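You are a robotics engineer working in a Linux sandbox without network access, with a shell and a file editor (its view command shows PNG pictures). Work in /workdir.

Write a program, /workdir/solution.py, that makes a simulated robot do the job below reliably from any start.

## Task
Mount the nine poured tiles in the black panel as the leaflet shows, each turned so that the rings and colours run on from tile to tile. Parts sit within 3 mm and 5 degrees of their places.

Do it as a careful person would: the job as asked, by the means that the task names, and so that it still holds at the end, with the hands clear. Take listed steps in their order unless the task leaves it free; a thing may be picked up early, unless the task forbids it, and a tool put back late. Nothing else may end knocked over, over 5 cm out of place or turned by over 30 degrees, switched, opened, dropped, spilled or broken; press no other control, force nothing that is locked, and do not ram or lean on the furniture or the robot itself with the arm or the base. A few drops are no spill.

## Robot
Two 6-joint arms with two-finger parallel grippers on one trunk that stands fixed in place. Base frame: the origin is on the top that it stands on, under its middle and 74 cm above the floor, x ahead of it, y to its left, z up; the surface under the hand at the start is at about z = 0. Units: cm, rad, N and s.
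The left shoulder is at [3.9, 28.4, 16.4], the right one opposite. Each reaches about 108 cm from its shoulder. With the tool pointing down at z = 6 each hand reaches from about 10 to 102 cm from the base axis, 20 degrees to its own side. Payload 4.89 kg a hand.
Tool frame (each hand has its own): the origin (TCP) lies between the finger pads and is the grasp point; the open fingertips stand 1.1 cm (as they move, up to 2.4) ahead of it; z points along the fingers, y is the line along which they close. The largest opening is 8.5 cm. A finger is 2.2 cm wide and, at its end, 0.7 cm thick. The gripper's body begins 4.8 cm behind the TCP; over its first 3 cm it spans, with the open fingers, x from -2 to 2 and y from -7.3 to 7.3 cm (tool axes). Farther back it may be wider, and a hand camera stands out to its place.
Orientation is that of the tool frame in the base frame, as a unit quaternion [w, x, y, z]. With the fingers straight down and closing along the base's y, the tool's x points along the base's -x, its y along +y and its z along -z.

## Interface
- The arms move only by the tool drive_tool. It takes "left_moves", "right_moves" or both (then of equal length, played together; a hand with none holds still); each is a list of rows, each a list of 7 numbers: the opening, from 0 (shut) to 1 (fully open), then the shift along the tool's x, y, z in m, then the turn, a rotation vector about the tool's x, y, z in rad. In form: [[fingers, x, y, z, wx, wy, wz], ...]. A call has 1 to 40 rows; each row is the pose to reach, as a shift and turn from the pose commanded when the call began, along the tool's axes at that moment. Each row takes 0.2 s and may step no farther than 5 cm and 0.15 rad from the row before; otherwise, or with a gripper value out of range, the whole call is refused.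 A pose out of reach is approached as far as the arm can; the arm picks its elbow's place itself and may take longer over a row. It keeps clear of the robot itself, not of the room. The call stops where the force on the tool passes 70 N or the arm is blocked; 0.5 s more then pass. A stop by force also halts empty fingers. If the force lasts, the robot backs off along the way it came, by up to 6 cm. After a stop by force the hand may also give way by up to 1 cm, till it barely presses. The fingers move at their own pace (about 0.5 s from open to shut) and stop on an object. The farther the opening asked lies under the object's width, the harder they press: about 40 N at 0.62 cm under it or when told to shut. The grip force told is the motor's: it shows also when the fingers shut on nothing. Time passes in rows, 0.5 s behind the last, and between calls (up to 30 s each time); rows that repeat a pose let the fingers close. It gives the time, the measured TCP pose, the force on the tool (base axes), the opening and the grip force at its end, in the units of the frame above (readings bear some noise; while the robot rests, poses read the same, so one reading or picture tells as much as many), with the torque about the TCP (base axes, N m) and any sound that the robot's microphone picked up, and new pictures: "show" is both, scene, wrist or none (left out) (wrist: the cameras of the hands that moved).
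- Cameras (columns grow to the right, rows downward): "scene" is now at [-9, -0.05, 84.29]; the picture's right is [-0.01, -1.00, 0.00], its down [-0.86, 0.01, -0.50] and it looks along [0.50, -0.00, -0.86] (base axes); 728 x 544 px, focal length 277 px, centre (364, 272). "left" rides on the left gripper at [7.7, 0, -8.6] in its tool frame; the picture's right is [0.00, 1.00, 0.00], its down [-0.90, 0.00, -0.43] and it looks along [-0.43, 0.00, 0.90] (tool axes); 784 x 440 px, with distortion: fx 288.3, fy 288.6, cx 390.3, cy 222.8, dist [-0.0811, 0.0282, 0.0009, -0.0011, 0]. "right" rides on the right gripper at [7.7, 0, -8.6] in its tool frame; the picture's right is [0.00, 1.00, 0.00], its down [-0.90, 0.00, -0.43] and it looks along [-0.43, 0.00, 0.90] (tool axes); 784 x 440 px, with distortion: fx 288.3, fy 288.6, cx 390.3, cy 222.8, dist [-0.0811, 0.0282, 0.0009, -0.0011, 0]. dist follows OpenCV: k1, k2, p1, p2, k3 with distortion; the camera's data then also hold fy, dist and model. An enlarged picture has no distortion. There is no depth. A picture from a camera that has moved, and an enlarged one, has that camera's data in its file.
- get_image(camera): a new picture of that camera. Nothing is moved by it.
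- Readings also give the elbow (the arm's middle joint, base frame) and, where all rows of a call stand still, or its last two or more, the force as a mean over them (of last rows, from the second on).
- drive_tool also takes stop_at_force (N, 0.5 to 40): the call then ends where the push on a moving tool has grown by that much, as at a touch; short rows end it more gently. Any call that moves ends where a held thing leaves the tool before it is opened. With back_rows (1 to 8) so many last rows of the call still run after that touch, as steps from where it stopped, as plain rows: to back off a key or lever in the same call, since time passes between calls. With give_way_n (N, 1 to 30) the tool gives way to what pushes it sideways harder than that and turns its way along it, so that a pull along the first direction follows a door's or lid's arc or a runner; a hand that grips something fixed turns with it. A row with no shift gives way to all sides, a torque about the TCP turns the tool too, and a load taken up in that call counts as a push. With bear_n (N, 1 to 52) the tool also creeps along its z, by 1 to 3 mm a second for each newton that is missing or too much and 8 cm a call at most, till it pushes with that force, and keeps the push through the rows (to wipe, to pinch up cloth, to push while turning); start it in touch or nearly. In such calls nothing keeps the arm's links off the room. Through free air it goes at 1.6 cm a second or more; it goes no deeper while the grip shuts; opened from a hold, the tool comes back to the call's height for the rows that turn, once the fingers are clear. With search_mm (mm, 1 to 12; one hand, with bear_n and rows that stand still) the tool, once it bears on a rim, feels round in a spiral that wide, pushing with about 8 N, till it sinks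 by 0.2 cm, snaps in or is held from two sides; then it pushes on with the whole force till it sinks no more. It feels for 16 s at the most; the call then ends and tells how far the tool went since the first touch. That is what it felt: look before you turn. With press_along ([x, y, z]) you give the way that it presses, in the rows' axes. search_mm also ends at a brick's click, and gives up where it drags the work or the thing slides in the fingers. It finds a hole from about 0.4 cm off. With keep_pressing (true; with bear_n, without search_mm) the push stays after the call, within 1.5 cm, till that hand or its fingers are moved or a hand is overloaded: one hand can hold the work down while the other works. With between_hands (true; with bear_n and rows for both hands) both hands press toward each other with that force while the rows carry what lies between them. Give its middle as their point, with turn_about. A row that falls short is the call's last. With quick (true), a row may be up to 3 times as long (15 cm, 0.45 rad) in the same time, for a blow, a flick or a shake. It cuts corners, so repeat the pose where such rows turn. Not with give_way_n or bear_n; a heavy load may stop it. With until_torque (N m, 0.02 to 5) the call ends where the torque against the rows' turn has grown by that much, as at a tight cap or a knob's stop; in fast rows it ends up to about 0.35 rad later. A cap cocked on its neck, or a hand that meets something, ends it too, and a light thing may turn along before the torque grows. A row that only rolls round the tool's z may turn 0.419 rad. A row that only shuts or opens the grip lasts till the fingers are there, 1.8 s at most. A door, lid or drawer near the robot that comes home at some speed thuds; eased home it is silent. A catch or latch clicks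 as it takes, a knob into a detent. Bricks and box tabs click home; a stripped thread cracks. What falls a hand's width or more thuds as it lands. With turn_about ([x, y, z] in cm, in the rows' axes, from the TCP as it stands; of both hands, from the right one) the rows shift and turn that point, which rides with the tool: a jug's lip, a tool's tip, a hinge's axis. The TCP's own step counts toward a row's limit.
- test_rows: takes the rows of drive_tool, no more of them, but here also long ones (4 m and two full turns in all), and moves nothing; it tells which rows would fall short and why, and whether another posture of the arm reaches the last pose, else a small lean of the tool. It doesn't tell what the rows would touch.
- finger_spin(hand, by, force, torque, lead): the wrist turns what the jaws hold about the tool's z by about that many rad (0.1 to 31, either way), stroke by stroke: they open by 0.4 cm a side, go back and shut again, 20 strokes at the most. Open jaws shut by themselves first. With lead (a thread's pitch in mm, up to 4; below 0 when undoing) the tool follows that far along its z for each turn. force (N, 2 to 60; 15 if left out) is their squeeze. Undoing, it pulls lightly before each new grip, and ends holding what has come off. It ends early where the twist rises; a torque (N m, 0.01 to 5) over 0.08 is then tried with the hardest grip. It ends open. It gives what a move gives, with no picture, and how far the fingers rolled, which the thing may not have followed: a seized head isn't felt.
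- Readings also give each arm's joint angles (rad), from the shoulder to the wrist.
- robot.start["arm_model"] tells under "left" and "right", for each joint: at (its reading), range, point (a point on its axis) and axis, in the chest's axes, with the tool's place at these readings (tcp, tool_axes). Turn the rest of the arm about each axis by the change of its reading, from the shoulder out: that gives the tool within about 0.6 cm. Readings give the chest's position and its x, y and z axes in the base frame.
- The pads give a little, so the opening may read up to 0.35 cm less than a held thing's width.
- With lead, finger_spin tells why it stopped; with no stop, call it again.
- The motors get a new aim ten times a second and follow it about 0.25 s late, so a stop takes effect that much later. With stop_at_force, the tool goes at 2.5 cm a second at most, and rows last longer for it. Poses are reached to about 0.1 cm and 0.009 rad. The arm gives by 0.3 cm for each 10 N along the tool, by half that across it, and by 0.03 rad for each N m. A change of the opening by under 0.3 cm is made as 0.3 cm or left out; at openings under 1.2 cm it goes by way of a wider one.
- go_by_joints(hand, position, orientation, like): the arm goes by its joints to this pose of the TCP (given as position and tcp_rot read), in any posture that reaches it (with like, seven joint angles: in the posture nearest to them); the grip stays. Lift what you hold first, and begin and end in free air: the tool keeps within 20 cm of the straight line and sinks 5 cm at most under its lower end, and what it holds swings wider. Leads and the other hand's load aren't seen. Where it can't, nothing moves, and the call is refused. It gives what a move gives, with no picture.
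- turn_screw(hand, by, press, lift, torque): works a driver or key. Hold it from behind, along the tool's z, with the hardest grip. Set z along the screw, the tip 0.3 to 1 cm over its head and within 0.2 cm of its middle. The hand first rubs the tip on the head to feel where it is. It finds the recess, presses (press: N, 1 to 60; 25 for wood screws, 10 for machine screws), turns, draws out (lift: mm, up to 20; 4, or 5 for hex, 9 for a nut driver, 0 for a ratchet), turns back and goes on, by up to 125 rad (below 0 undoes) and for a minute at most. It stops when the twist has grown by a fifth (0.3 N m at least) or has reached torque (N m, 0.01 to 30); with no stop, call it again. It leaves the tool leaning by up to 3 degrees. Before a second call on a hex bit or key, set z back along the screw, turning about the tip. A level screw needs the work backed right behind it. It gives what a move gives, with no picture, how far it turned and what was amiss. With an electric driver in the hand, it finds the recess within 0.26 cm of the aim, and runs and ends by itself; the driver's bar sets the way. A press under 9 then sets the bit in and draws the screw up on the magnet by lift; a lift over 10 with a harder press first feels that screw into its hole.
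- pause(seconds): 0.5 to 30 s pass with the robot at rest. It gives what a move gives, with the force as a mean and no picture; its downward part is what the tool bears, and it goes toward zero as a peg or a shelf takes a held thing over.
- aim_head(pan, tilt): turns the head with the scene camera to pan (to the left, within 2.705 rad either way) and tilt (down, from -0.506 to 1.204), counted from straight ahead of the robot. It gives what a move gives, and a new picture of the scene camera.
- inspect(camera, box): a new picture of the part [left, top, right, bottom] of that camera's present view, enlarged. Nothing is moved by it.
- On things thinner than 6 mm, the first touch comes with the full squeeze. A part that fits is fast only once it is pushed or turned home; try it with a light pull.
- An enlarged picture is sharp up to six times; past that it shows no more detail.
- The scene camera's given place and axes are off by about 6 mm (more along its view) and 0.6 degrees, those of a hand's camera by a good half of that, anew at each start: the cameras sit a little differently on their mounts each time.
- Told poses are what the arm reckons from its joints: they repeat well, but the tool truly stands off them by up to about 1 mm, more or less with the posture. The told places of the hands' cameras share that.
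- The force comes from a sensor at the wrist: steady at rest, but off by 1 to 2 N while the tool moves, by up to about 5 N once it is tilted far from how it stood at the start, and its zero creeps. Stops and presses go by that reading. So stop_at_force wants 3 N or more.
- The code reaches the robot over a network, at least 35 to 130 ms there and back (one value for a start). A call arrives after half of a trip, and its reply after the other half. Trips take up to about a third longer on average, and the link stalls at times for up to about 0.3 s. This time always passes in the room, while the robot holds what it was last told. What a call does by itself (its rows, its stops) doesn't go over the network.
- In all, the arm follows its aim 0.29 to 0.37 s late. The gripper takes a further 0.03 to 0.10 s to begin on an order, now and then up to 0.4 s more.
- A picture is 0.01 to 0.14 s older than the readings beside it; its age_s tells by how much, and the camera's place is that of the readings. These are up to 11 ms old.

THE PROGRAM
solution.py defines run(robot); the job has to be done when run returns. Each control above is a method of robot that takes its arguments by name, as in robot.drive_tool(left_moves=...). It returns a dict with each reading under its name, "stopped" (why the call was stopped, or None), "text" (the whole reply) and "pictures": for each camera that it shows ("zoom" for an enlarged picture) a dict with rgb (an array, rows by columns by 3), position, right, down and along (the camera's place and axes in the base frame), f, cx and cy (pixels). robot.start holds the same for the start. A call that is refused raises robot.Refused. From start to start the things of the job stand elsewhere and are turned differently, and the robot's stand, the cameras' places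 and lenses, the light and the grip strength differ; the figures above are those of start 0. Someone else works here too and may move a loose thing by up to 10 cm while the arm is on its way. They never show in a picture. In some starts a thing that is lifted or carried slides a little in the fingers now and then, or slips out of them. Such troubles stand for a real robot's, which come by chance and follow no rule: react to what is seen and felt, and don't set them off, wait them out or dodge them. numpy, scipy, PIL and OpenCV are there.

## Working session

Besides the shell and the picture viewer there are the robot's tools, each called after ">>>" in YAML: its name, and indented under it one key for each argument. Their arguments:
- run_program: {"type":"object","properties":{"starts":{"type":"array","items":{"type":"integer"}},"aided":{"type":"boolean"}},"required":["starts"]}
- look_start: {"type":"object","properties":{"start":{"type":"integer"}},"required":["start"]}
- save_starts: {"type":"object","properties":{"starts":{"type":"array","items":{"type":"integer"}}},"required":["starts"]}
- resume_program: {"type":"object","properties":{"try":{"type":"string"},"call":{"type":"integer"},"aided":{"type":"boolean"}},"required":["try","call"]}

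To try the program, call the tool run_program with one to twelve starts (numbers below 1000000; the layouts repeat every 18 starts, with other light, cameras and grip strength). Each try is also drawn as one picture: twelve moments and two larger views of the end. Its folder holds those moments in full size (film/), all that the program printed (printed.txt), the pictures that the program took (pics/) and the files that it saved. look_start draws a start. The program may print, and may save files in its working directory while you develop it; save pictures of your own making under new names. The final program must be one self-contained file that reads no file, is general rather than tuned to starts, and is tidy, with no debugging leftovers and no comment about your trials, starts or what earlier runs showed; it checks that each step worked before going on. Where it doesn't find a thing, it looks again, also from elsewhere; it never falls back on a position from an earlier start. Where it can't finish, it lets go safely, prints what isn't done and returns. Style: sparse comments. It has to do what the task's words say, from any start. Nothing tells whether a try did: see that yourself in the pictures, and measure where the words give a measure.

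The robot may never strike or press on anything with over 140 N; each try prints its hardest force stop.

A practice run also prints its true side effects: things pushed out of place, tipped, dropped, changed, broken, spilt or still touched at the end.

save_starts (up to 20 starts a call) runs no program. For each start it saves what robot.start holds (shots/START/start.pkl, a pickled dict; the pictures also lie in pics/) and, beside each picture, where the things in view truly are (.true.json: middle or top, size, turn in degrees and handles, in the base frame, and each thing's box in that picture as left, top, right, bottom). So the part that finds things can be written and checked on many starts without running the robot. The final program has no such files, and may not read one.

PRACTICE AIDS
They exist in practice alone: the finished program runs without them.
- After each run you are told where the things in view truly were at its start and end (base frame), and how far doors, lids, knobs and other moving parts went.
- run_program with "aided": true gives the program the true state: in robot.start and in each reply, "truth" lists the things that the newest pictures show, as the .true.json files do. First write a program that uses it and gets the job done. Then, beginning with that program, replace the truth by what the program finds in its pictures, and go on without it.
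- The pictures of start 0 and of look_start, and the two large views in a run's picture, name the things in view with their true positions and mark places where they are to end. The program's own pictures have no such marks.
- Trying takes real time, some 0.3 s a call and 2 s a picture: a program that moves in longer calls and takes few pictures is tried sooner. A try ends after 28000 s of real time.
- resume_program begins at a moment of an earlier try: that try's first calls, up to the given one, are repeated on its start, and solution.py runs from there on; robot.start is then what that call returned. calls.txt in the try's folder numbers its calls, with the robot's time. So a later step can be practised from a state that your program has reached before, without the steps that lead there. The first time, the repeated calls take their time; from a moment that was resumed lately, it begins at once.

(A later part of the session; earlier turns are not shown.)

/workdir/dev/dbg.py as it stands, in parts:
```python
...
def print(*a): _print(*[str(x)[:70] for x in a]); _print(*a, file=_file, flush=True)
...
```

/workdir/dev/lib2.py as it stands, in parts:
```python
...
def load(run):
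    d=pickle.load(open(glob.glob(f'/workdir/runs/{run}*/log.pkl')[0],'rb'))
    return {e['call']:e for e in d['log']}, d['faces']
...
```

View /tmp/m.png

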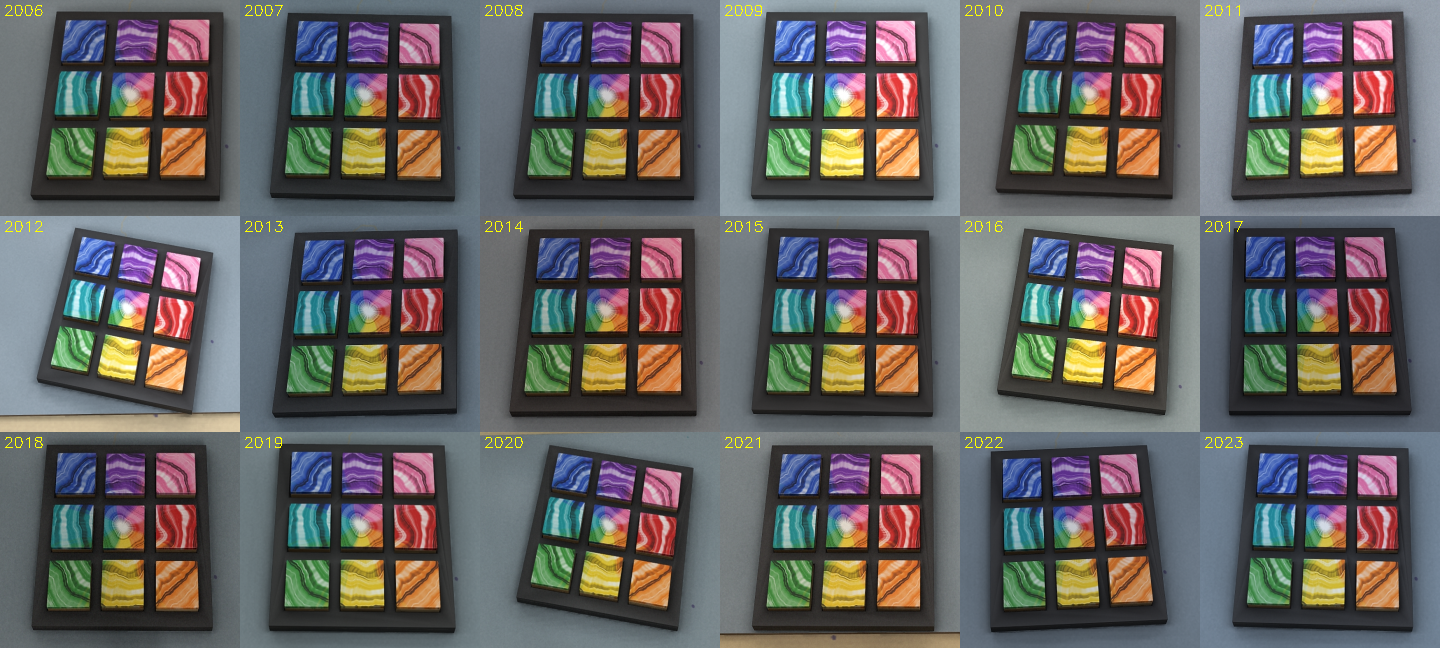

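```bash
cd /workdir; cmp solution.py dev/final_v3.py && echo same; wc -l solution.py; ls runs | tail -25; ls runs/*2021*; ls runs/*2021*/film; cat runs/*2021*/printed.txt; wc -l runs/*2021*/calls.txt
```

```text
same
1339 solution.py
036_start1011
036_start1012
036_start1013
036_start1014
036_start1015
036_start1016
036_start1017
037_start2006
037_start2007
037_start2008
037_start2009
037_start2010
037_start2011
037_start2012
037_start2013
037_start2014
038_start2015
038_start2016
038_start2017
038_start2018
038_start2019
038_start2020
038_start2021
038_start2022
038_start2023
calls.txt
film
film.png
pics
printed.txt
solution.py
00_0s.png
01_22s.png
02_50s.png
03_73s.png
04_102s.png
05_131s.png
06_166s.png
07_207s.png
08_261s.png
09_311s.png
10_391s.png
11_423s.png
the left arm did not arrive: stopped in row 12 (left hand): the held thing left the tool; the commanded pose is now the measured one
the left arm did not arrive: stopped in row 4 (left hand): the held thing left the tool; the commanded pose is now the measured one
All nine tiles are mounted.
264 runs/038_start2021/calls.txt
```

```bash
cd /workdir; sed -n 1,420p solution.py
```

```text
"""Mount nine poured tiles in the black panel, as the leaflet shows. Lengths are in cm."""
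import collections
import copy
import functools
import itertools

import cv2
import numpy as np
from scipy.ndimage import gaussian_filter1d
from scipy.optimize import least_squares
from scipy.spatial.transform import Rotation

TILE, TILE_HEIGHT, PAINT, BEVEL = 5.0, 1.5, 0.56, 0.12
PANEL, PANEL_HEIGHT, PANEL_TOP = 21.2, 1.7, 2.3
PITCH, POCKET, POCKET_DEPTH, CHAMFER = 6.4, 5.13, 0.5, 0.09
# A level tile's top: on the table, on the board, in a pocket, on the ribs, on a mounted tile.
REST_HEIGHTS = (1.5, 2.1, 3.3, 3.8, 4.8)
SEARCH_HEIGHTS = (2.0, 4.0)
SHEET_WIDTH, SHEET_LENGTH, SHEET_LEAN = 42.0, 30.3, np.radians(29.5)
# The leaflet's view from above: its middle on the sheet, and its side.
PLAN_MIDDLE, PLAN_SIDE = (12.55, 6.65), 10.25
PLAN_SCALE, PRINT_SHIFT = PLAN_SIDE / PANEL, (0.075, -0.08, 0)
FACE = 4.5
ALIKE, SURE = 0.68, 0.8
FAINT = 0.5
# How far a fit may shift and turn a tile that lies level, and one that may lean.
FLAT_GIVE, FREE_GIVE = (0.3, 0.3, 0.01, 0.002, 0.002, 0.1), (0.5, 0.5, 0.7, 0.15, 0.15, 0.2)
# The tint of a tile's bare wood against the board, as logarithms.
WOOD = (0.31, 0.04, -0.35)

# Row and column in the view from above, in the order of the leaflet's steps.
CELLS = {"centre": (1, 1), "yellow": (2, 1), "purple": (0, 1), "red": (1, 2), "teal": (1, 0),
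         "orange": (2, 2), "green": (2, 0), "pink": (0, 2), "blue": (0, 0)}

FULL_OPENING = 8.5
SQUEEZE, RELEASE = 4.3, 5.4
GRIP_DEPTHS, GRIP_OPENINGS = (0.85, 0.7, 0.5), (6.4, 5.7)
# Shift along the tile and lean of the tool, in the order in which they are tried.
GRIP_STYLES = ([(0, 0)], [(1.3, 0), (-1.3, 0), (0, 0.2), (0, -0.2)], [(0, 0.4), (0, -0.4)], [(0, 0.65), (0, -0.65)])
TRAVEL_Z, LOOK_Z = 8.0, 17.0
TURNING_LEAN, TURNING_LIFT = np.radians(50), 2.4
CAMERA, WRIST = (7.7, 0, -8.6), (0, 0, -24)
TABLE = (-3, 62, -52, 52)
NEAR_VIEW, WIDE_VIEW = [150, 40, 630, 400], [60, 0, 724, 375]


# ---------------------------------------------------------------- geometry

def frame(position=(0, 0, 0), turn=(0, 0, 0)):
    T = np.eye(4)
    T[:3, :3] = Rotation.from_rotvec(turn).as_matrix()
    T[:3, 3] = position
    return T


def level(x, y, z, yaw=0.0):
    return frame((x, y, z), (0, 0, yaw))


DOWN = frame(turn=(np.pi, 0, 0))
inv = np.linalg.inv

# A tile that is not face up. Seen from its top: its own frame and the span of bare wood along x.
# Then its height, where its top may be, and how far that may be off in height and lean.
Posture = collections.namedtuple("Posture", "tile wood height tops gives")
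ON_FACE = Posture(frame((0, 0, -TILE_HEIGHT), (0, np.pi, 0)), (-TILE / 2, TILE / 2), TILE_HEIGHT,
                  REST_HEIGHTS, ((0.03, 0.005), (0.4, 0.2)))
ON_FLANK = Posture(frame((-TILE_HEIGHT / 2, 0, -TILE / 2), (0, -np.pi / 2, 0)),
                   (PAINT - TILE_HEIGHT / 2, TILE_HEIGHT / 2), TILE, (5.3,), ((0.3, 0.005),))


def apply(T, points):
    return np.asarray(points, float) @ T[:3, :3].T + T[:3, 3]


def nudged(T, step):
    """T shifted by step[:3] and turned about its origin by step[3:], along the base's axes."""
    out = frame(turn=step[3:]) @ T
    out[:3, 3] = T[:3, 3] + step[:3]
    return out


def raised(T, height):
    return level(0, 0, height) @ T


def yaw_of(T):
    return np.arctan2(T[1, 0], T[0, 0])


def wrap(angle, period=2 * np.pi):
    return (angle + period / 2) % period - period / 2


def turn_between(A, B):
    return Rotation.from_matrix(A[:3, :3].T @ B[:3, :3]).as_rotvec()


def distance(A, B):
    return np.linalg.norm(A[:3, 3] - B[:3, 3])


def square(side):
    return side / 2 * np.array([[-1, 1, 0], [1, 1, 0], [1, -1, 0], [-1, -1, 0.0]])


def misplacement(A, B):
    """How far apart a tile's corners are in two poses."""
    return np.abs(apply(inv(A) @ B, square(TILE)) - square(TILE)).max()


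def interpolate(start, poses, step, turn):
    out = []
    for goal in poses:
        rotation = turn_between(start, goal)
        count = int(max(1, np.ceil(distance(start, goal) / step), np.ceil(np.linalg.norm(rotation) / turn)))
        for share in np.arange(1, count + 1) / count:
            T = start @ frame(turn=share * rotation)
            T[:3, 3] += share * (goal[:3, 3] - start[:3, 3])
            out.append(T)
        start = goal
    return out


class Box:
    def __init__(self, pose, low, high):
        self.pose, self.into = pose, inv(pose)
        self.low, self.high = np.minimum(low, high), np.maximum(low, high)

    def gap(self, points):
        local = apply(self.into, points)
        out = np.maximum(self.low - local, local - self.high)
        return np.linalg.norm(np.maximum(out, 0), axis=-1) + np.minimum(out.max(axis=-1), 0)

    def hides(self, eye, points):
        start = apply(self.into, eye)
        ray = apply(self.into, points) - start + 1e-9
        a, b = (self.low - start) / ray, (self.high - start) / ray
        enter, leave = np.minimum(a, b).max(axis=-1), np.maximum(a, b).min(axis=-1)
        return (enter < leave) & (enter < 1) & (leave > 0)

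    def grown(self, margin):
        return Box(self.pose, self.low - margin, self.high + margin)

    def surface(self, spacing):
        axes = [np.linspace(a, b, int((b - a) / spacing) + 2) for a, b in zip(self.low, self.high)]
        grid = np.stack(np.meshgrid(*axes), axis=-1).reshape(-1, 3)
        return apply(self.pose, grid[((grid == self.low) | (grid == self.high)).any(axis=1)])


# The post of the robot's head: its foot, the bar on that, and the column.
POST = [Box(np.eye(4), (-7, -5.8, 0), (4.9, 5.8, 6)), Box(np.eye(4), (-9, -2.8, 6), (7.7, 2.8, 10.5)),
        Box(np.eye(4), (-9, -2.3, 10.5), (-0.5, 2.3, 60))]


def tile_box(T):
    return Box(T, (-TILE / 2, -TILE / 2, -TILE_HEIGHT), (TILE / 2, TILE / 2, 0))


def panel_box(T):
    return Box(T, (-PANEL / 2, -PANEL / 2, -PANEL_HEIGHT), (PANEL / 2, PANEL / 2, 0))


def sheet_frame(foot):
    return foot @ frame(turn=(np.pi / 2 - SHEET_LEAN, 0, 0))


def leaflet_box(foot):
    return Box(sheet_frame(foot), (-SHEET_WIDTH / 2, 0, -18), (SHEET_WIDTH / 2, SHEET_LENGTH, 0))


def seat(panel, name):
    row, column = CELLS[name]
    return panel @ level((column - 1) * PITCH, (1 - row) * PITCH, TILE_HEIGHT - POCKET_DEPTH)


def tips_ahead(opening):
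    return np.interp(opening, (0, 5.0, 5.6, 6.5, 8.5), (2.41, 2.09, 1.97, 1.75, 1.09))


def finger_boxes(tool, opening):
    """Pads and their backs."""
    inner, tip = opening / 2, tips_ahead(opening)
    return [Box(tool, (-width, side * (inner + near), tip - 3.8), (width, side * (inner + far), tip - back))
            for side in (-1, 1) for width, near, far, back in ((1.1, 0, 0.72, 0), (0.9, 0.72, 1.45, 0.62))]


def hand_boxes(tool, opening):
    """Fingers, their links and the palm."""
    inner, tip = opening / 2, tips_ahead(opening)
    return finger_boxes(tool, opening) + [Box(tool, (-2, -4.4, -8.8), (2, 4.4, -4.8))] + [
        Box(tool, (-1.2, side * inner, -8.8), (1.2, side * (inner + far), tip - back))
        for side in (-1, 1) for far, back in ((1.6, 3.6), (4.4, 4.6))]


@functools.lru_cache
def hand_points(opening):
    """Points on the whole hand with its camera and wrist, in the tool's frame."""
    tool = np.eye(4)
    boxes = hand_boxes(tool, opening) + [Box(tool, (-5.8, -4.5, -31), (4.5, 4.5, -8.4)),
                                         Box(tool, (4.5, -2, -13), (9.8, 2, -8.4))]
    return np.vstack([box.surface(0.35 if i < 4 else 2.0) for i, box in enumerate(boxes)])


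def quarter_turns(middle):
    """The tool's poses that stand a lying tile on a flank, and those that lay it over from there.

    middle is at the tile's centre, turned like a tool that points down."""
    def tool(turn, lean, lift):
        tips = middle @ frame(turn=(0, turn, 0)) @ frame((0, 0, -0.35), (0, lean, 0))
        return raised(tips @ level(0, 0, -tips_ahead(TILE)), lift)

    standing, stages = (TILE - TILE_HEIGHT) / 2, []
    for start, before, after in ((0, 0, standing), (np.pi / 2, standing, 0)):
        lean, turns = TURNING_LEAN - start, start - np.linspace(0, np.pi / 2, 4)
        swing = [tool(turn, lean, TURNING_LIFT) for turn in turns]
        stages.append([tool(turns[0], lean, before), *swing, tool(turns[-1], lean, after)])
    return stages


def clearance(points, poses, boxes):
    cloud = np.vstack([apply(T, points) for T in poses])
    return min((box.gap(cloud).min() for box in boxes), default=np.inf)


# ---------------------------------------------------------------- pictures

class View:
    def __init__(self, picture, mount_error=np.eye(4), balance=1.0, blockers=()):
        self.image = (picture["rgb"] * balance).astype(np.float32)
        self.f, self.middle = picture["f"], np.array([picture["cx"], picture["cy"]])
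        self.size = np.array(self.image.shape[1::-1])
        axes = np.column_stack([picture[key] for key in ("right", "down", "along")])
        self.told = frame(picture["position"], Rotation.from_matrix(axes).as_rotvec())
        pose = self.told @ mount_error
        self.eye, self.into, self.blockers = pose[:3, 3], inv(pose), list(blockers)
        self.blurred = {}

    def relative_to(self, T):
        """The same picture with its camera told in another frame, and nothing taken to block it."""
        view = copy.copy(self)
        view.eye, view.into, view.blockers = apply(inv(T), self.eye), self.into @ T, []
        return view

    def project(self, points):
        local = apply(self.into, points)
        return self.middle + self.f * local[..., :2] / np.maximum(local[..., 2:], 1.0)

    def scale(self, point):
        """Pixels per cm."""
        return self.f / max(1.0, apply(self.into, point)[2])

    def sees(self, points, others=()):
        pixels = self.project(points)
        seen = ((pixels > 3) & (pixels < self.size - 3)).all(axis=-1)
        for box in (*self.blockers, *others):
            seen &= ~box.hides(self.eye, points)
        return seen

    def sample(self, pixels, blur=0.0):
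        blur = round(blur * 2) / 2
        if blur not in self.blurred:
            self.blurred[blur] = cv2.GaussianBlur(self.image, (0, 0), blur) if blur else self.image
        table = (pixels - 0.5).astype(np.float32).reshape(len(pixels), -1, 2)
        colours = cv2.remap(self.blurred[blur], table, None, cv2.INTER_LINEAR, borderMode=cv2.BORDER_REPLICATE)
        return colours.reshape(*pixels.shape[:-1], 3)

    def colours(self, points, spacing):
        """Colours at a grid of points, smoothed to suit its spacing."""
        return self.sample(self.project(points), 0.45 * spacing * self.scale(points.mean(axis=(0, 1))))

    def box_round(self, points):
        pixels = np.clip(self.project(points), 0, self.size)
        return [int(v) for v in (*pixels.min(axis=0), *pixels.max(axis=0))]


def grid(xs, ys, z=0.0):
    x, y = np.meshgrid(xs, ys)
    return np.stack([x, y, np.full_like(x, z)], axis=-1)


def ground(area, z, spacing):
    left, right, near, far = area
    return grid(np.arange(left, right, spacing), np.arange(near, far, spacing), z)


def peaks_of(score, least, count):
    peaks = np.argwhere((score == cv2.dilate(score, np.ones((5, 5)))) & (score > least))
    return sorted(map(tuple, peaks), key=lambda at: -score[at])[:count]


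def around(T, reach):
    x, y = T[:2, 3]
    return x - reach, x + reach, y - reach, y + reach


# ---------------------------------------------------------------- fitting by edges

def side_edges(side, z, bright, quarters=range(4), offset=(0, 0, 0)):
    """Pieces of a square's sides, each as its start, its end and the way to the brighter side.

    That way is zero if unknown, and FAINT long for an edge that need not show."""
    cuts = np.linspace(-0.46 * side, 0.46 * side, int(side * 1.6) + 1)
    pieces = np.array([[(side / 2, a, z), (side / 2, b, z), bright] for a, b in zip(cuts, cuts[1:])])
    out = np.concatenate([np.empty((0, 3, 3))] + [apply(level(0, 0, 0, k * np.pi / 2), pieces) for k in quarters])
    out[:, :2] += offset
    return out


def facing(eye, side, depth, least, sign=1):
    """Which walls of a square show wider than the least width, and which are turned away."""
    widths = sign * (np.array([eye[0], eye[1], -eye[0], -eye[1]]) - side / 2) * depth / np.linalg.norm(eye)
    return np.flatnonzero(widths > least), np.flatnonzero(widths < 0)


def panel_edges(eye, pixel):
    """From close by, the panel's foot is lost in its shadow, but all rims of the pockets show."""
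    close = eye[2] < 19
    shown, hidden = facing(eye, PANEL, PANEL_HEIGHT, 2 * pixel)
    edges = [side_edges(PANEL, 0, (1, 0, 0), hidden), side_edges(PANEL, 0, (-1, 0, 0), shown),
             side_edges(PANEL, -PANEL_HEIGHT, (1, 0, 0), [] if close else np.setdiff1d(range(4), hidden))]
    for x, y in itertools.product((-PITCH, 0, PITCH), repeat=2):
        shown, hidden = facing(eye - (x, y, 0), POCKET, POCKET_DEPTH - CHAMFER, 1.5 * pixel, -1)
        edges += [side_edges(POCKET, -CHAMFER, (1, 0, 0), shown, (x, y, 0)),
                  side_edges(POCKET, -POCKET_DEPTH, (-1, 0, 0), shown, (x, y, 0)),
                  side_edges(POCKET + 2 * CHAMFER, 0, (FAINT, 0, 0), hidden if close else [], (x, y, 0))]
    return np.concatenate(edges)


def tile_edges(eye, pixel):
    shown, hidden = facing(eye, TILE, PAINT, 3 * pixel)
    thin = [k for k in range(4) if k not in shown and k not in hidden]
    unknown = (0, 0, 0)
    return np.concatenate([side_edges(TILE, 0, unknown), side_edges(TILE, -PAINT, unknown, shown),
                           side_edges(TILE, BEVEL - TILE_HEIGHT, unknown, [*shown, *thin])])


def overturned_edges(posture, eye, pixel):
    eye = apply(inv(posture.tile), eye)
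    shown, _ = facing(eye, TILE, PAINT, 3 * pixel)
    unknown = (0, 0, 0)
    edges = np.concatenate([
        side_edges(TILE, 0, unknown, range(4) if eye[2] > 0 else shown), side_edges(TILE, -PAINT, unknown, shown),
        side_edges(TILE - BEVEL / 2, BEVEL / 4 - TILE_HEIGHT, unknown, range(4) if eye[2] < -TILE_HEIGHT else shown)])
    edges[:, :2] = apply(posture.tile, edges[:, :2])
    return edges


def plan_edges(eye, pixel):
    return side_edges(PLAN_SIDE, 0, (1, 0, 0))


def find_edges(view, T, edges, reach):
    """For each piece: where the picture shows it, the normal there, and whether it shows at all."""
    start, end = (view.project(apply(T, edges[:, i])) for i in (0, 1))
    normal = (end - start)[:, ::-1] * (1, -1)
    normal /= np.linalg.norm(normal, axis=1, keepdims=True) + 1e-9
    sign = np.sign(((view.project(apply(T, edges[:, 0] + edges[:, 2])) - start) * normal).sum(axis=1))
    offsets = np.arange(-2 * np.ceil(reach) - 6, 2 * np.ceil(reach) + 7) / 2
    along = start[:, None] + (end - start)[:, None] * np.linspace(0, 1, 9)[:, None]
    profile = view.sample(along[:, :, None] + normal[:, None, None] * offsets[:, None]).mean(axis=1)
    slope = gaussian_filter1d(profile, 1.5, axis=1, order=1)
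    strength = np.where(sign[:, None] == 0, np.linalg.norm(slope, axis=2), sign[:, None] * slope.mean(axis=2))
    inner, before, after = strength[:, 5:-5], strength[:, 4:-6], strength[:, 6:-4]
    peaks = np.where((inner >= before) & (inner > after), inner, 0) * np.exp(-0.5 * (offsets[5:-5] / reach) ** 2)
    rows, best = np.arange(len(edges)), peaks.argmax(axis=1)
    a, b, c = before[rows, best], inner[rows, best], after[rows, best]
    offset = offsets[5 + best] + np.clip(0.25 * (a - c) / (a - 2 * b + c - 1e-9), -0.5, 0.5)
    shows = peaks[rows, best] > 0.15 + 0.012 * profile.mean(axis=(1, 2))
    return (start + end) / 2 + normal * offset[:, None], normal, shows


def fit_edges(view, model, guess, give, reaches, others=()):
    """The pose at which a model's edges lie on the picture's, and the share of them that agree.

    give tells how far each shift and turn may well be from the guess."""
    step, agree = np.zeros(6), 0.0
    for reach in reaches:
        T = nudged(guess, step)
        scale = view.scale(T[:3, 3])
        edges = model(apply(inv(T), view.eye), 1 / scale)
        edges = edges[view.sees(apply(T, edges[:, :2]), others).all(axis=1)]
        faint = np.isclose(np.linalg.norm(edges[:, 2], axis=1), FAINT)
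        if (~faint).sum() < 8:
            return T, 0.0
        reach = max(1.5, reach * scale)
        spot, normal, shows = find_edges(view, T, edges, reach)
        middles, tolerance = edges[:, :2].mean(axis=1), max(0.5, 0.25 * reach)

        def misses(trial):
            return ((view.project(apply(nudged(guess, trial), middles)) - spot) * normal).sum(axis=1)

        def costs(trial):
            miss = misses(trial)[shows] / tolerance
            return np.concatenate([np.sign(miss) * np.sqrt(np.log1p(miss ** 2)), trial / give])

        step = least_squares(costs, step, x_scale=give, max_nfev=30).x
        hits = shows & (np.abs(misses(step)) < max(1.0, 0.04 * scale))
        agree = hits[hits | ~faint].mean()
    return nudged(guess, step), agree


# ---------------------------------------------------------------- leaflet

def plan_frame(foot):
    return sheet_frame(foot) @ level(*PLAN_MIDDLE, 0)


def printed_quads(view):
    """Corners of the dark, colourful quadrangles that stand on white paper."""
    paper = view.image.min(axis=2)
    white = cv2.dilate(cv2.blur(paper, (5, 5)), np.ones((view.size[1] // 5,) * 2))
    colourful = np.ptp(view.image, axis=2) > 0.45 * view.image.max(axis=2)
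    ink = cv2.morphologyEx((paper < 0.45 * white).astype(np.uint8), cv2.MORPH_OPEN, np.ones((3, 3)))
    outlines, _ = cv2.findContours(ink, cv2.RETR_CCOMP, cv2.CHAIN_APPROX_NONE)
    for outline in outlines:
        if cv2.contourArea(outline) < 600:
            continue
        solid = cv2.drawContours(np.zeros_like(ink), [outline], -1, 1, -1)
        width = int(np.sqrt(solid.sum()) / 6) | 1
```

View /workdir/runs/038_start2021/film.png

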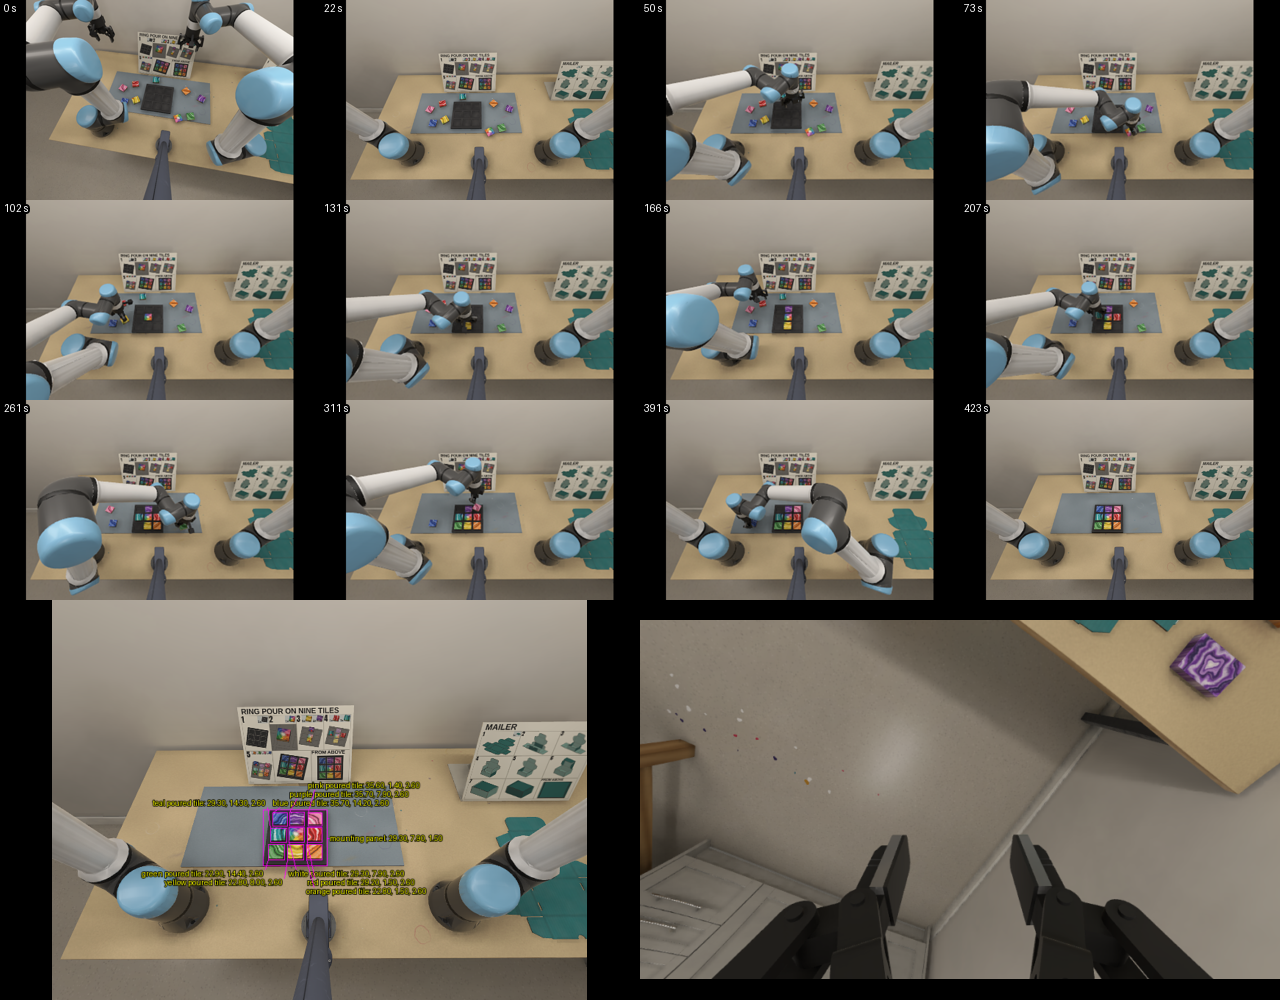

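```bash
cd /workdir; cut -c1-230 runs/038_start2021/calls.txt | head -130; ls runs/038_start2021/pics | head -100 | tr '\n' ' '
```

```text
1 4.9 s drive_tool
2 9.7 s drive_tool
3 14.6 s drive_tool
4 19.3 s drive_tool
5 20.5 s aim_head
6 20.7 s inspect
7 21.9 s aim_head
8 22.0 s inspect
9 23.6 s aim_head
10 23.6 s inspect
11 39.5 s drive_tool
12 44.8 s drive_tool
13 44.9 s test_rows
14 49.8 s drive_tool
15 49.9 s inspect
16 50.5 s test_rows
17 53.8 s drive_tool
18 53.9 s inspect
19 54.5 s test_rows
20 57.8 s drive_tool
21 57.9 s inspect
22 58.5 s test_rows
23 61.8 s drive_tool
24 61.8 s inspect
25 62.3 s test_rows
26 65.7 s drive_tool
27 69.0 s drive_tool
28 69.0 s inspect
29 73.0 s test_rows
30 74.1 s drive_tool
31 75.7 s drive_tool
32 79.0 s drive_tool
33 81.2 s drive_tool
34 83.1 s drive_tool
35 83.2 s test_rows
36 88.5 s drive_tool
37 88.6 s inspect
38 89.2 s test_rows
39 90.5 s drive_tool
40 90.6 s inspect
41 90.8 s test_rows
42 91.9 s drive_tool
43 92.0 s inspect
44 93.2 s drive_tool
45 96.0 s drive_tool
46 97.6 s drive_tool
47 99.5 s drive_tool
48 99.6 s inspect
49 100.1 s test_rows
50 102.2 s drive_tool
51 102.3 s inspect
52 106.0 s test_rows
53 107.1 s drive_tool
54 108.6 s drive_tool
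55 111.9 s drive_tool
56 114.1 s drive_tool
57 116.0 s drive_tool
58 116.1 s test_rows
59 120.7 s drive_tool
60 120.7 s inspect
61 121.0 s test_rows
62 122.1 s drive_tool
63 122.1 s inspect
64 124.5 s drive_tool
65 127.2 s drive_tool
66 128.7 s drive_tool
67 130.6 s drive_tool
68 130.7 s inspect
69 131.5 s test_rows
70 134.4 s drive_tool
71 134.5 s inspect
72 137.6 s test_rows
73 138.7 s drive_tool
74 140.2 s drive_tool
75 143.6 s drive_tool
76 145.8 s drive_tool
77 147.7 s drive_tool
78 147.8 s test_rows
79 151.1 s drive_tool
80 151.2 s inspect
81 151.4 s test_rows
82 152.5 s drive_tool
83 152.6 s inspect
84 153.9 s drive_tool
85 156.6 s drive_tool
86 158.1 s drive_tool
87 160.1 s drive_tool
88 160.1 s inspect
89 160.7 s test_rows
90 162.8 s drive_tool
91 162.9 s inspect
92 165.8 s test_rows
93 166.9 s drive_tool
94 168.5 s drive_tool
95 171.8 s drive_tool
96 173.3 s drive_tool
97 175.3 s drive_tool
98 175.3 s test_rows
99 178.7 s drive_tool
100 178.7 s inspect
101 178.9 s test_rows
102 180.1 s drive_tool
103 180.1 s inspect
104 181.4 s drive_tool
105 184.3 s drive_tool
106 185.9 s drive_tool
107 187.8 s drive_tool
108 187.9 s inspect
109 188.4 s test_rows
110 191.8 s drive_tool
111 191.8 s inspect
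112 193.6 s test_rows
113 194.7 s drive_tool
114 196.3 s drive_tool
115 199.8 s drive_tool
116 202.0 s drive_tool
117 203.9 s drive_tool
118 204.0 s test_rows
119 206.7 s drive_tool
120 206.8 s inspect
121 207.0 s test_rows
122 208.2 s drive_tool
123 208.2 s inspect
124 209.5 s test_rows
125 210.6 s drive_tool
126 210.7 s inspect
127 212.5 s drive_tool
128 215.8 s drive_tool
129 217.2 s drive_tool
130 219.1 s drive_tool
000_left.json 000_left.png 000_right.json 000_right.png 000_scene.json 000_scene.png 007_scene.json 007_scene.png 008_zoom.json 008_zoom.png 009_scene.json 009_scene.png 010_zoom.json 010_zoom.png 011_scene.json 011_scene.png 012_zoom.json 012_zoom.png 020_zoom.json 020_zoom.png 023_zoom.json 023_zoom.png 027_zoom.json 027_zoom.png 030_zoom.json 030_zoom.png 035_zoom.json 035_zoom.png 047_zoom.json 047_zoom.png 050_zoom.json 050_zoom.png 053_zoom.json 053_zoom.png 059_zoom.json 059_zoom.png 063_zoom.json 063_zoom.png 074_zoom.json 074_zoom.png 077_zoom.json 077_zoom.png 083_zoom.json 083_zoom.png 087_zoom.json 087_zoom.png 098_zoom.json 098_zoom.png 101_zoom.json 101_zoom.png 107_zoom.json 107_zoom.png 110_zoom.json 110_zoom.png 121_zoom.json 121_zoom.png 124_zoom.json 124_zoom.png 130_zoom.json 130_zoom.png 133_zoom.json 133_zoom.png 144_zoom.json 144_zoom.png 147_zoom.json 147_zoom.png 150_zoom.json 150_zoom.png 156_zoom.json 156_zoom.png 159_zoom.json 159_zoom.png 169_zoom.json 169_zoom.png 172_zoom.json 172_zoom.png 178_zoom.json 178_zoom.png 181_zoom.json 181_zoom.png 191_zoom.json 191_zoom.png 194_zoom.json 194_zoom.png 199_zoom.json 199_zoom.png 203_zoom.json 203_zoom.png 215_zoom.json 215_zoom.png 218_zoom.json 218_zoom.png 227_zoom.json 227_zoom.png 230_zoom.json 230_zoom.png 239_zoom.json 239_zoom.png 243_zoom.json 243_zoom.png 
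```

```bash
cd /workdir; cat > dev/panel2021.py <<'EOF'
import json, cv2, numpy as np
d='runs/038_start2021/pics/'
names=['008_zoom','010_zoom','012_zoom','020_zoom','023_zoom','027_zoom','030_zoom','035_zoom','047_zoom']
out=[]
for n in names:
    j=json.load(open(d+n+'.json')); im=cv2.imread(d+n+'.png')
    j=j.get('camera',j) if isinstance(j.get('camera',None),dict) else j
    if n==names[0]: print(j)
    R=np.array([j['right'],j['down'],j['along']],float); p=np.array(j['position'],float)
    for (x,y),c in (((32.0,9.0),(0,255,0)),((29.3,7.9),(0,0,255))):
        P=np.array([[x+a*10.6,y+b*10.6,2.3] for a,b in ((1,1),(1,-1),(-1,-1),(-1,1))])
        L=(P-p)@R.T
        if (L[:,2]>0.5).all():
            px=np.array([j['cx'],j['cy']])+j['f']*L[:,:2]/L[:,2:]
            cv2.polylines(im,[px.astype(np.int32)],True,c,2)
    im=cv2.resize(im,(520,340)); cv2.putText(im,n,(5,20),0,0.7,(0,255,255),2); out.append(im)
cv2.imwrite('dev/panel2021.png',np.vstack([np.hstack(out[i:i+3]) for i in (0,3,6)]))
EOF
python3 dev/panel2021.py
```

```text
{'position': [-8.72, 0.01, 84.58], 'right': [0.0008, -1.0, 0.0], 'down': [-0.8415, -0.0007, -0.5403], 'along': [0.5403, 0.0004, -0.8415], 'f': 540.7, 'cx': 350.7, 'cy': 148.1, 'age_s': 0.021}
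```

View /workdir/dev/panel2021.png

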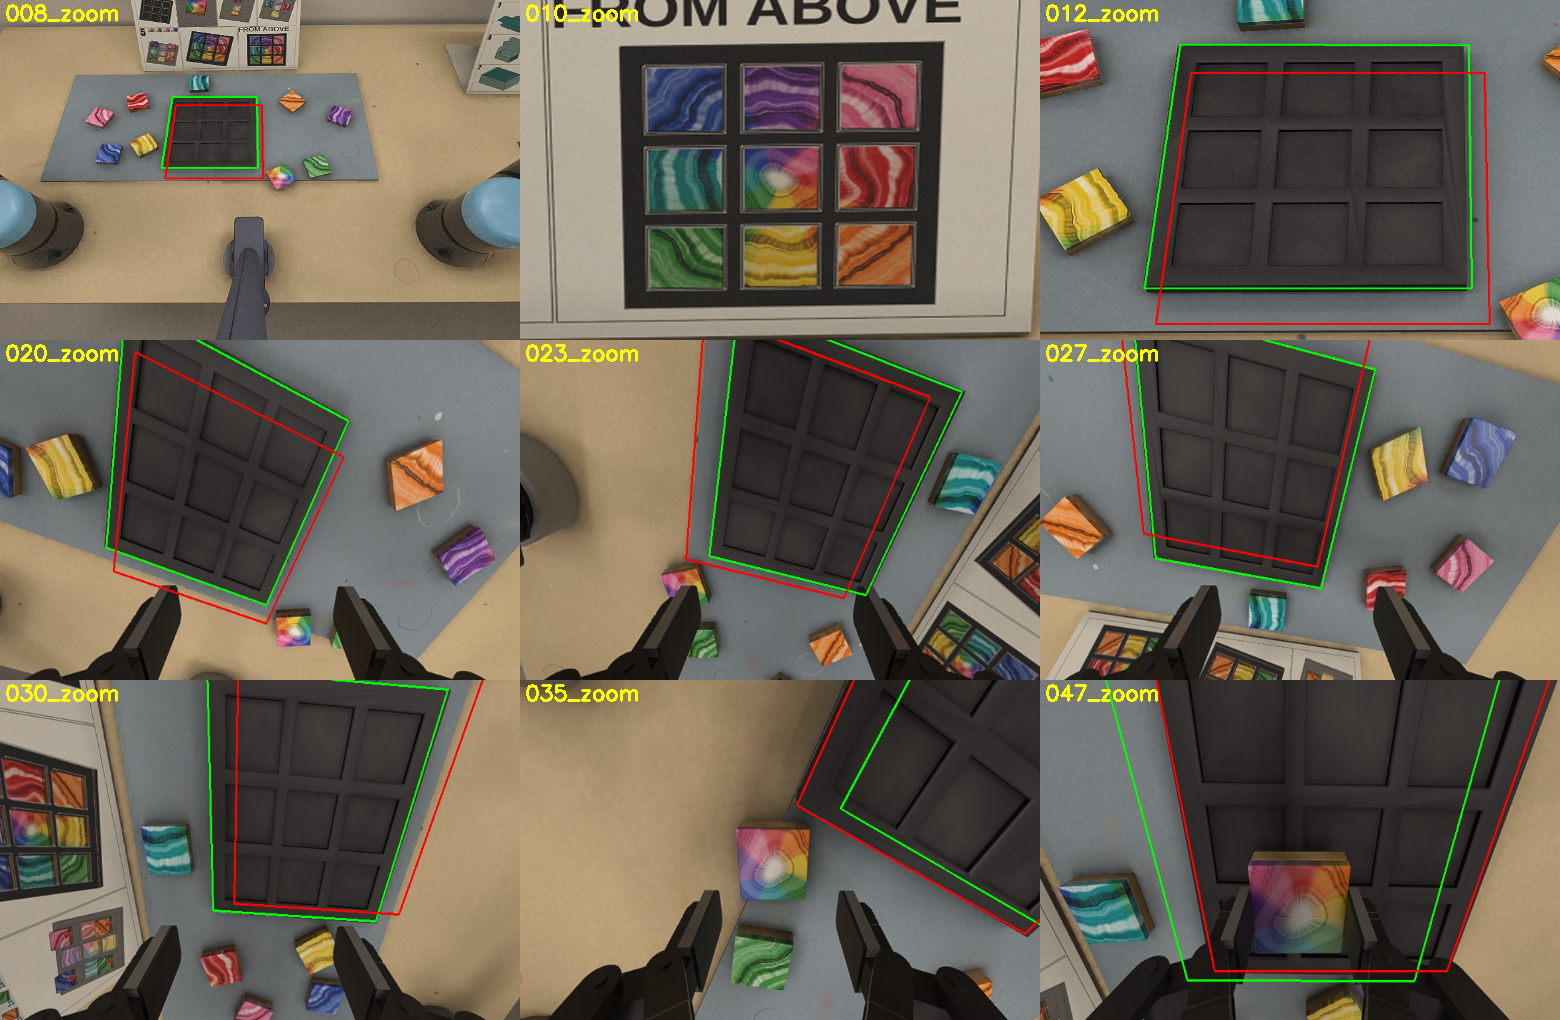

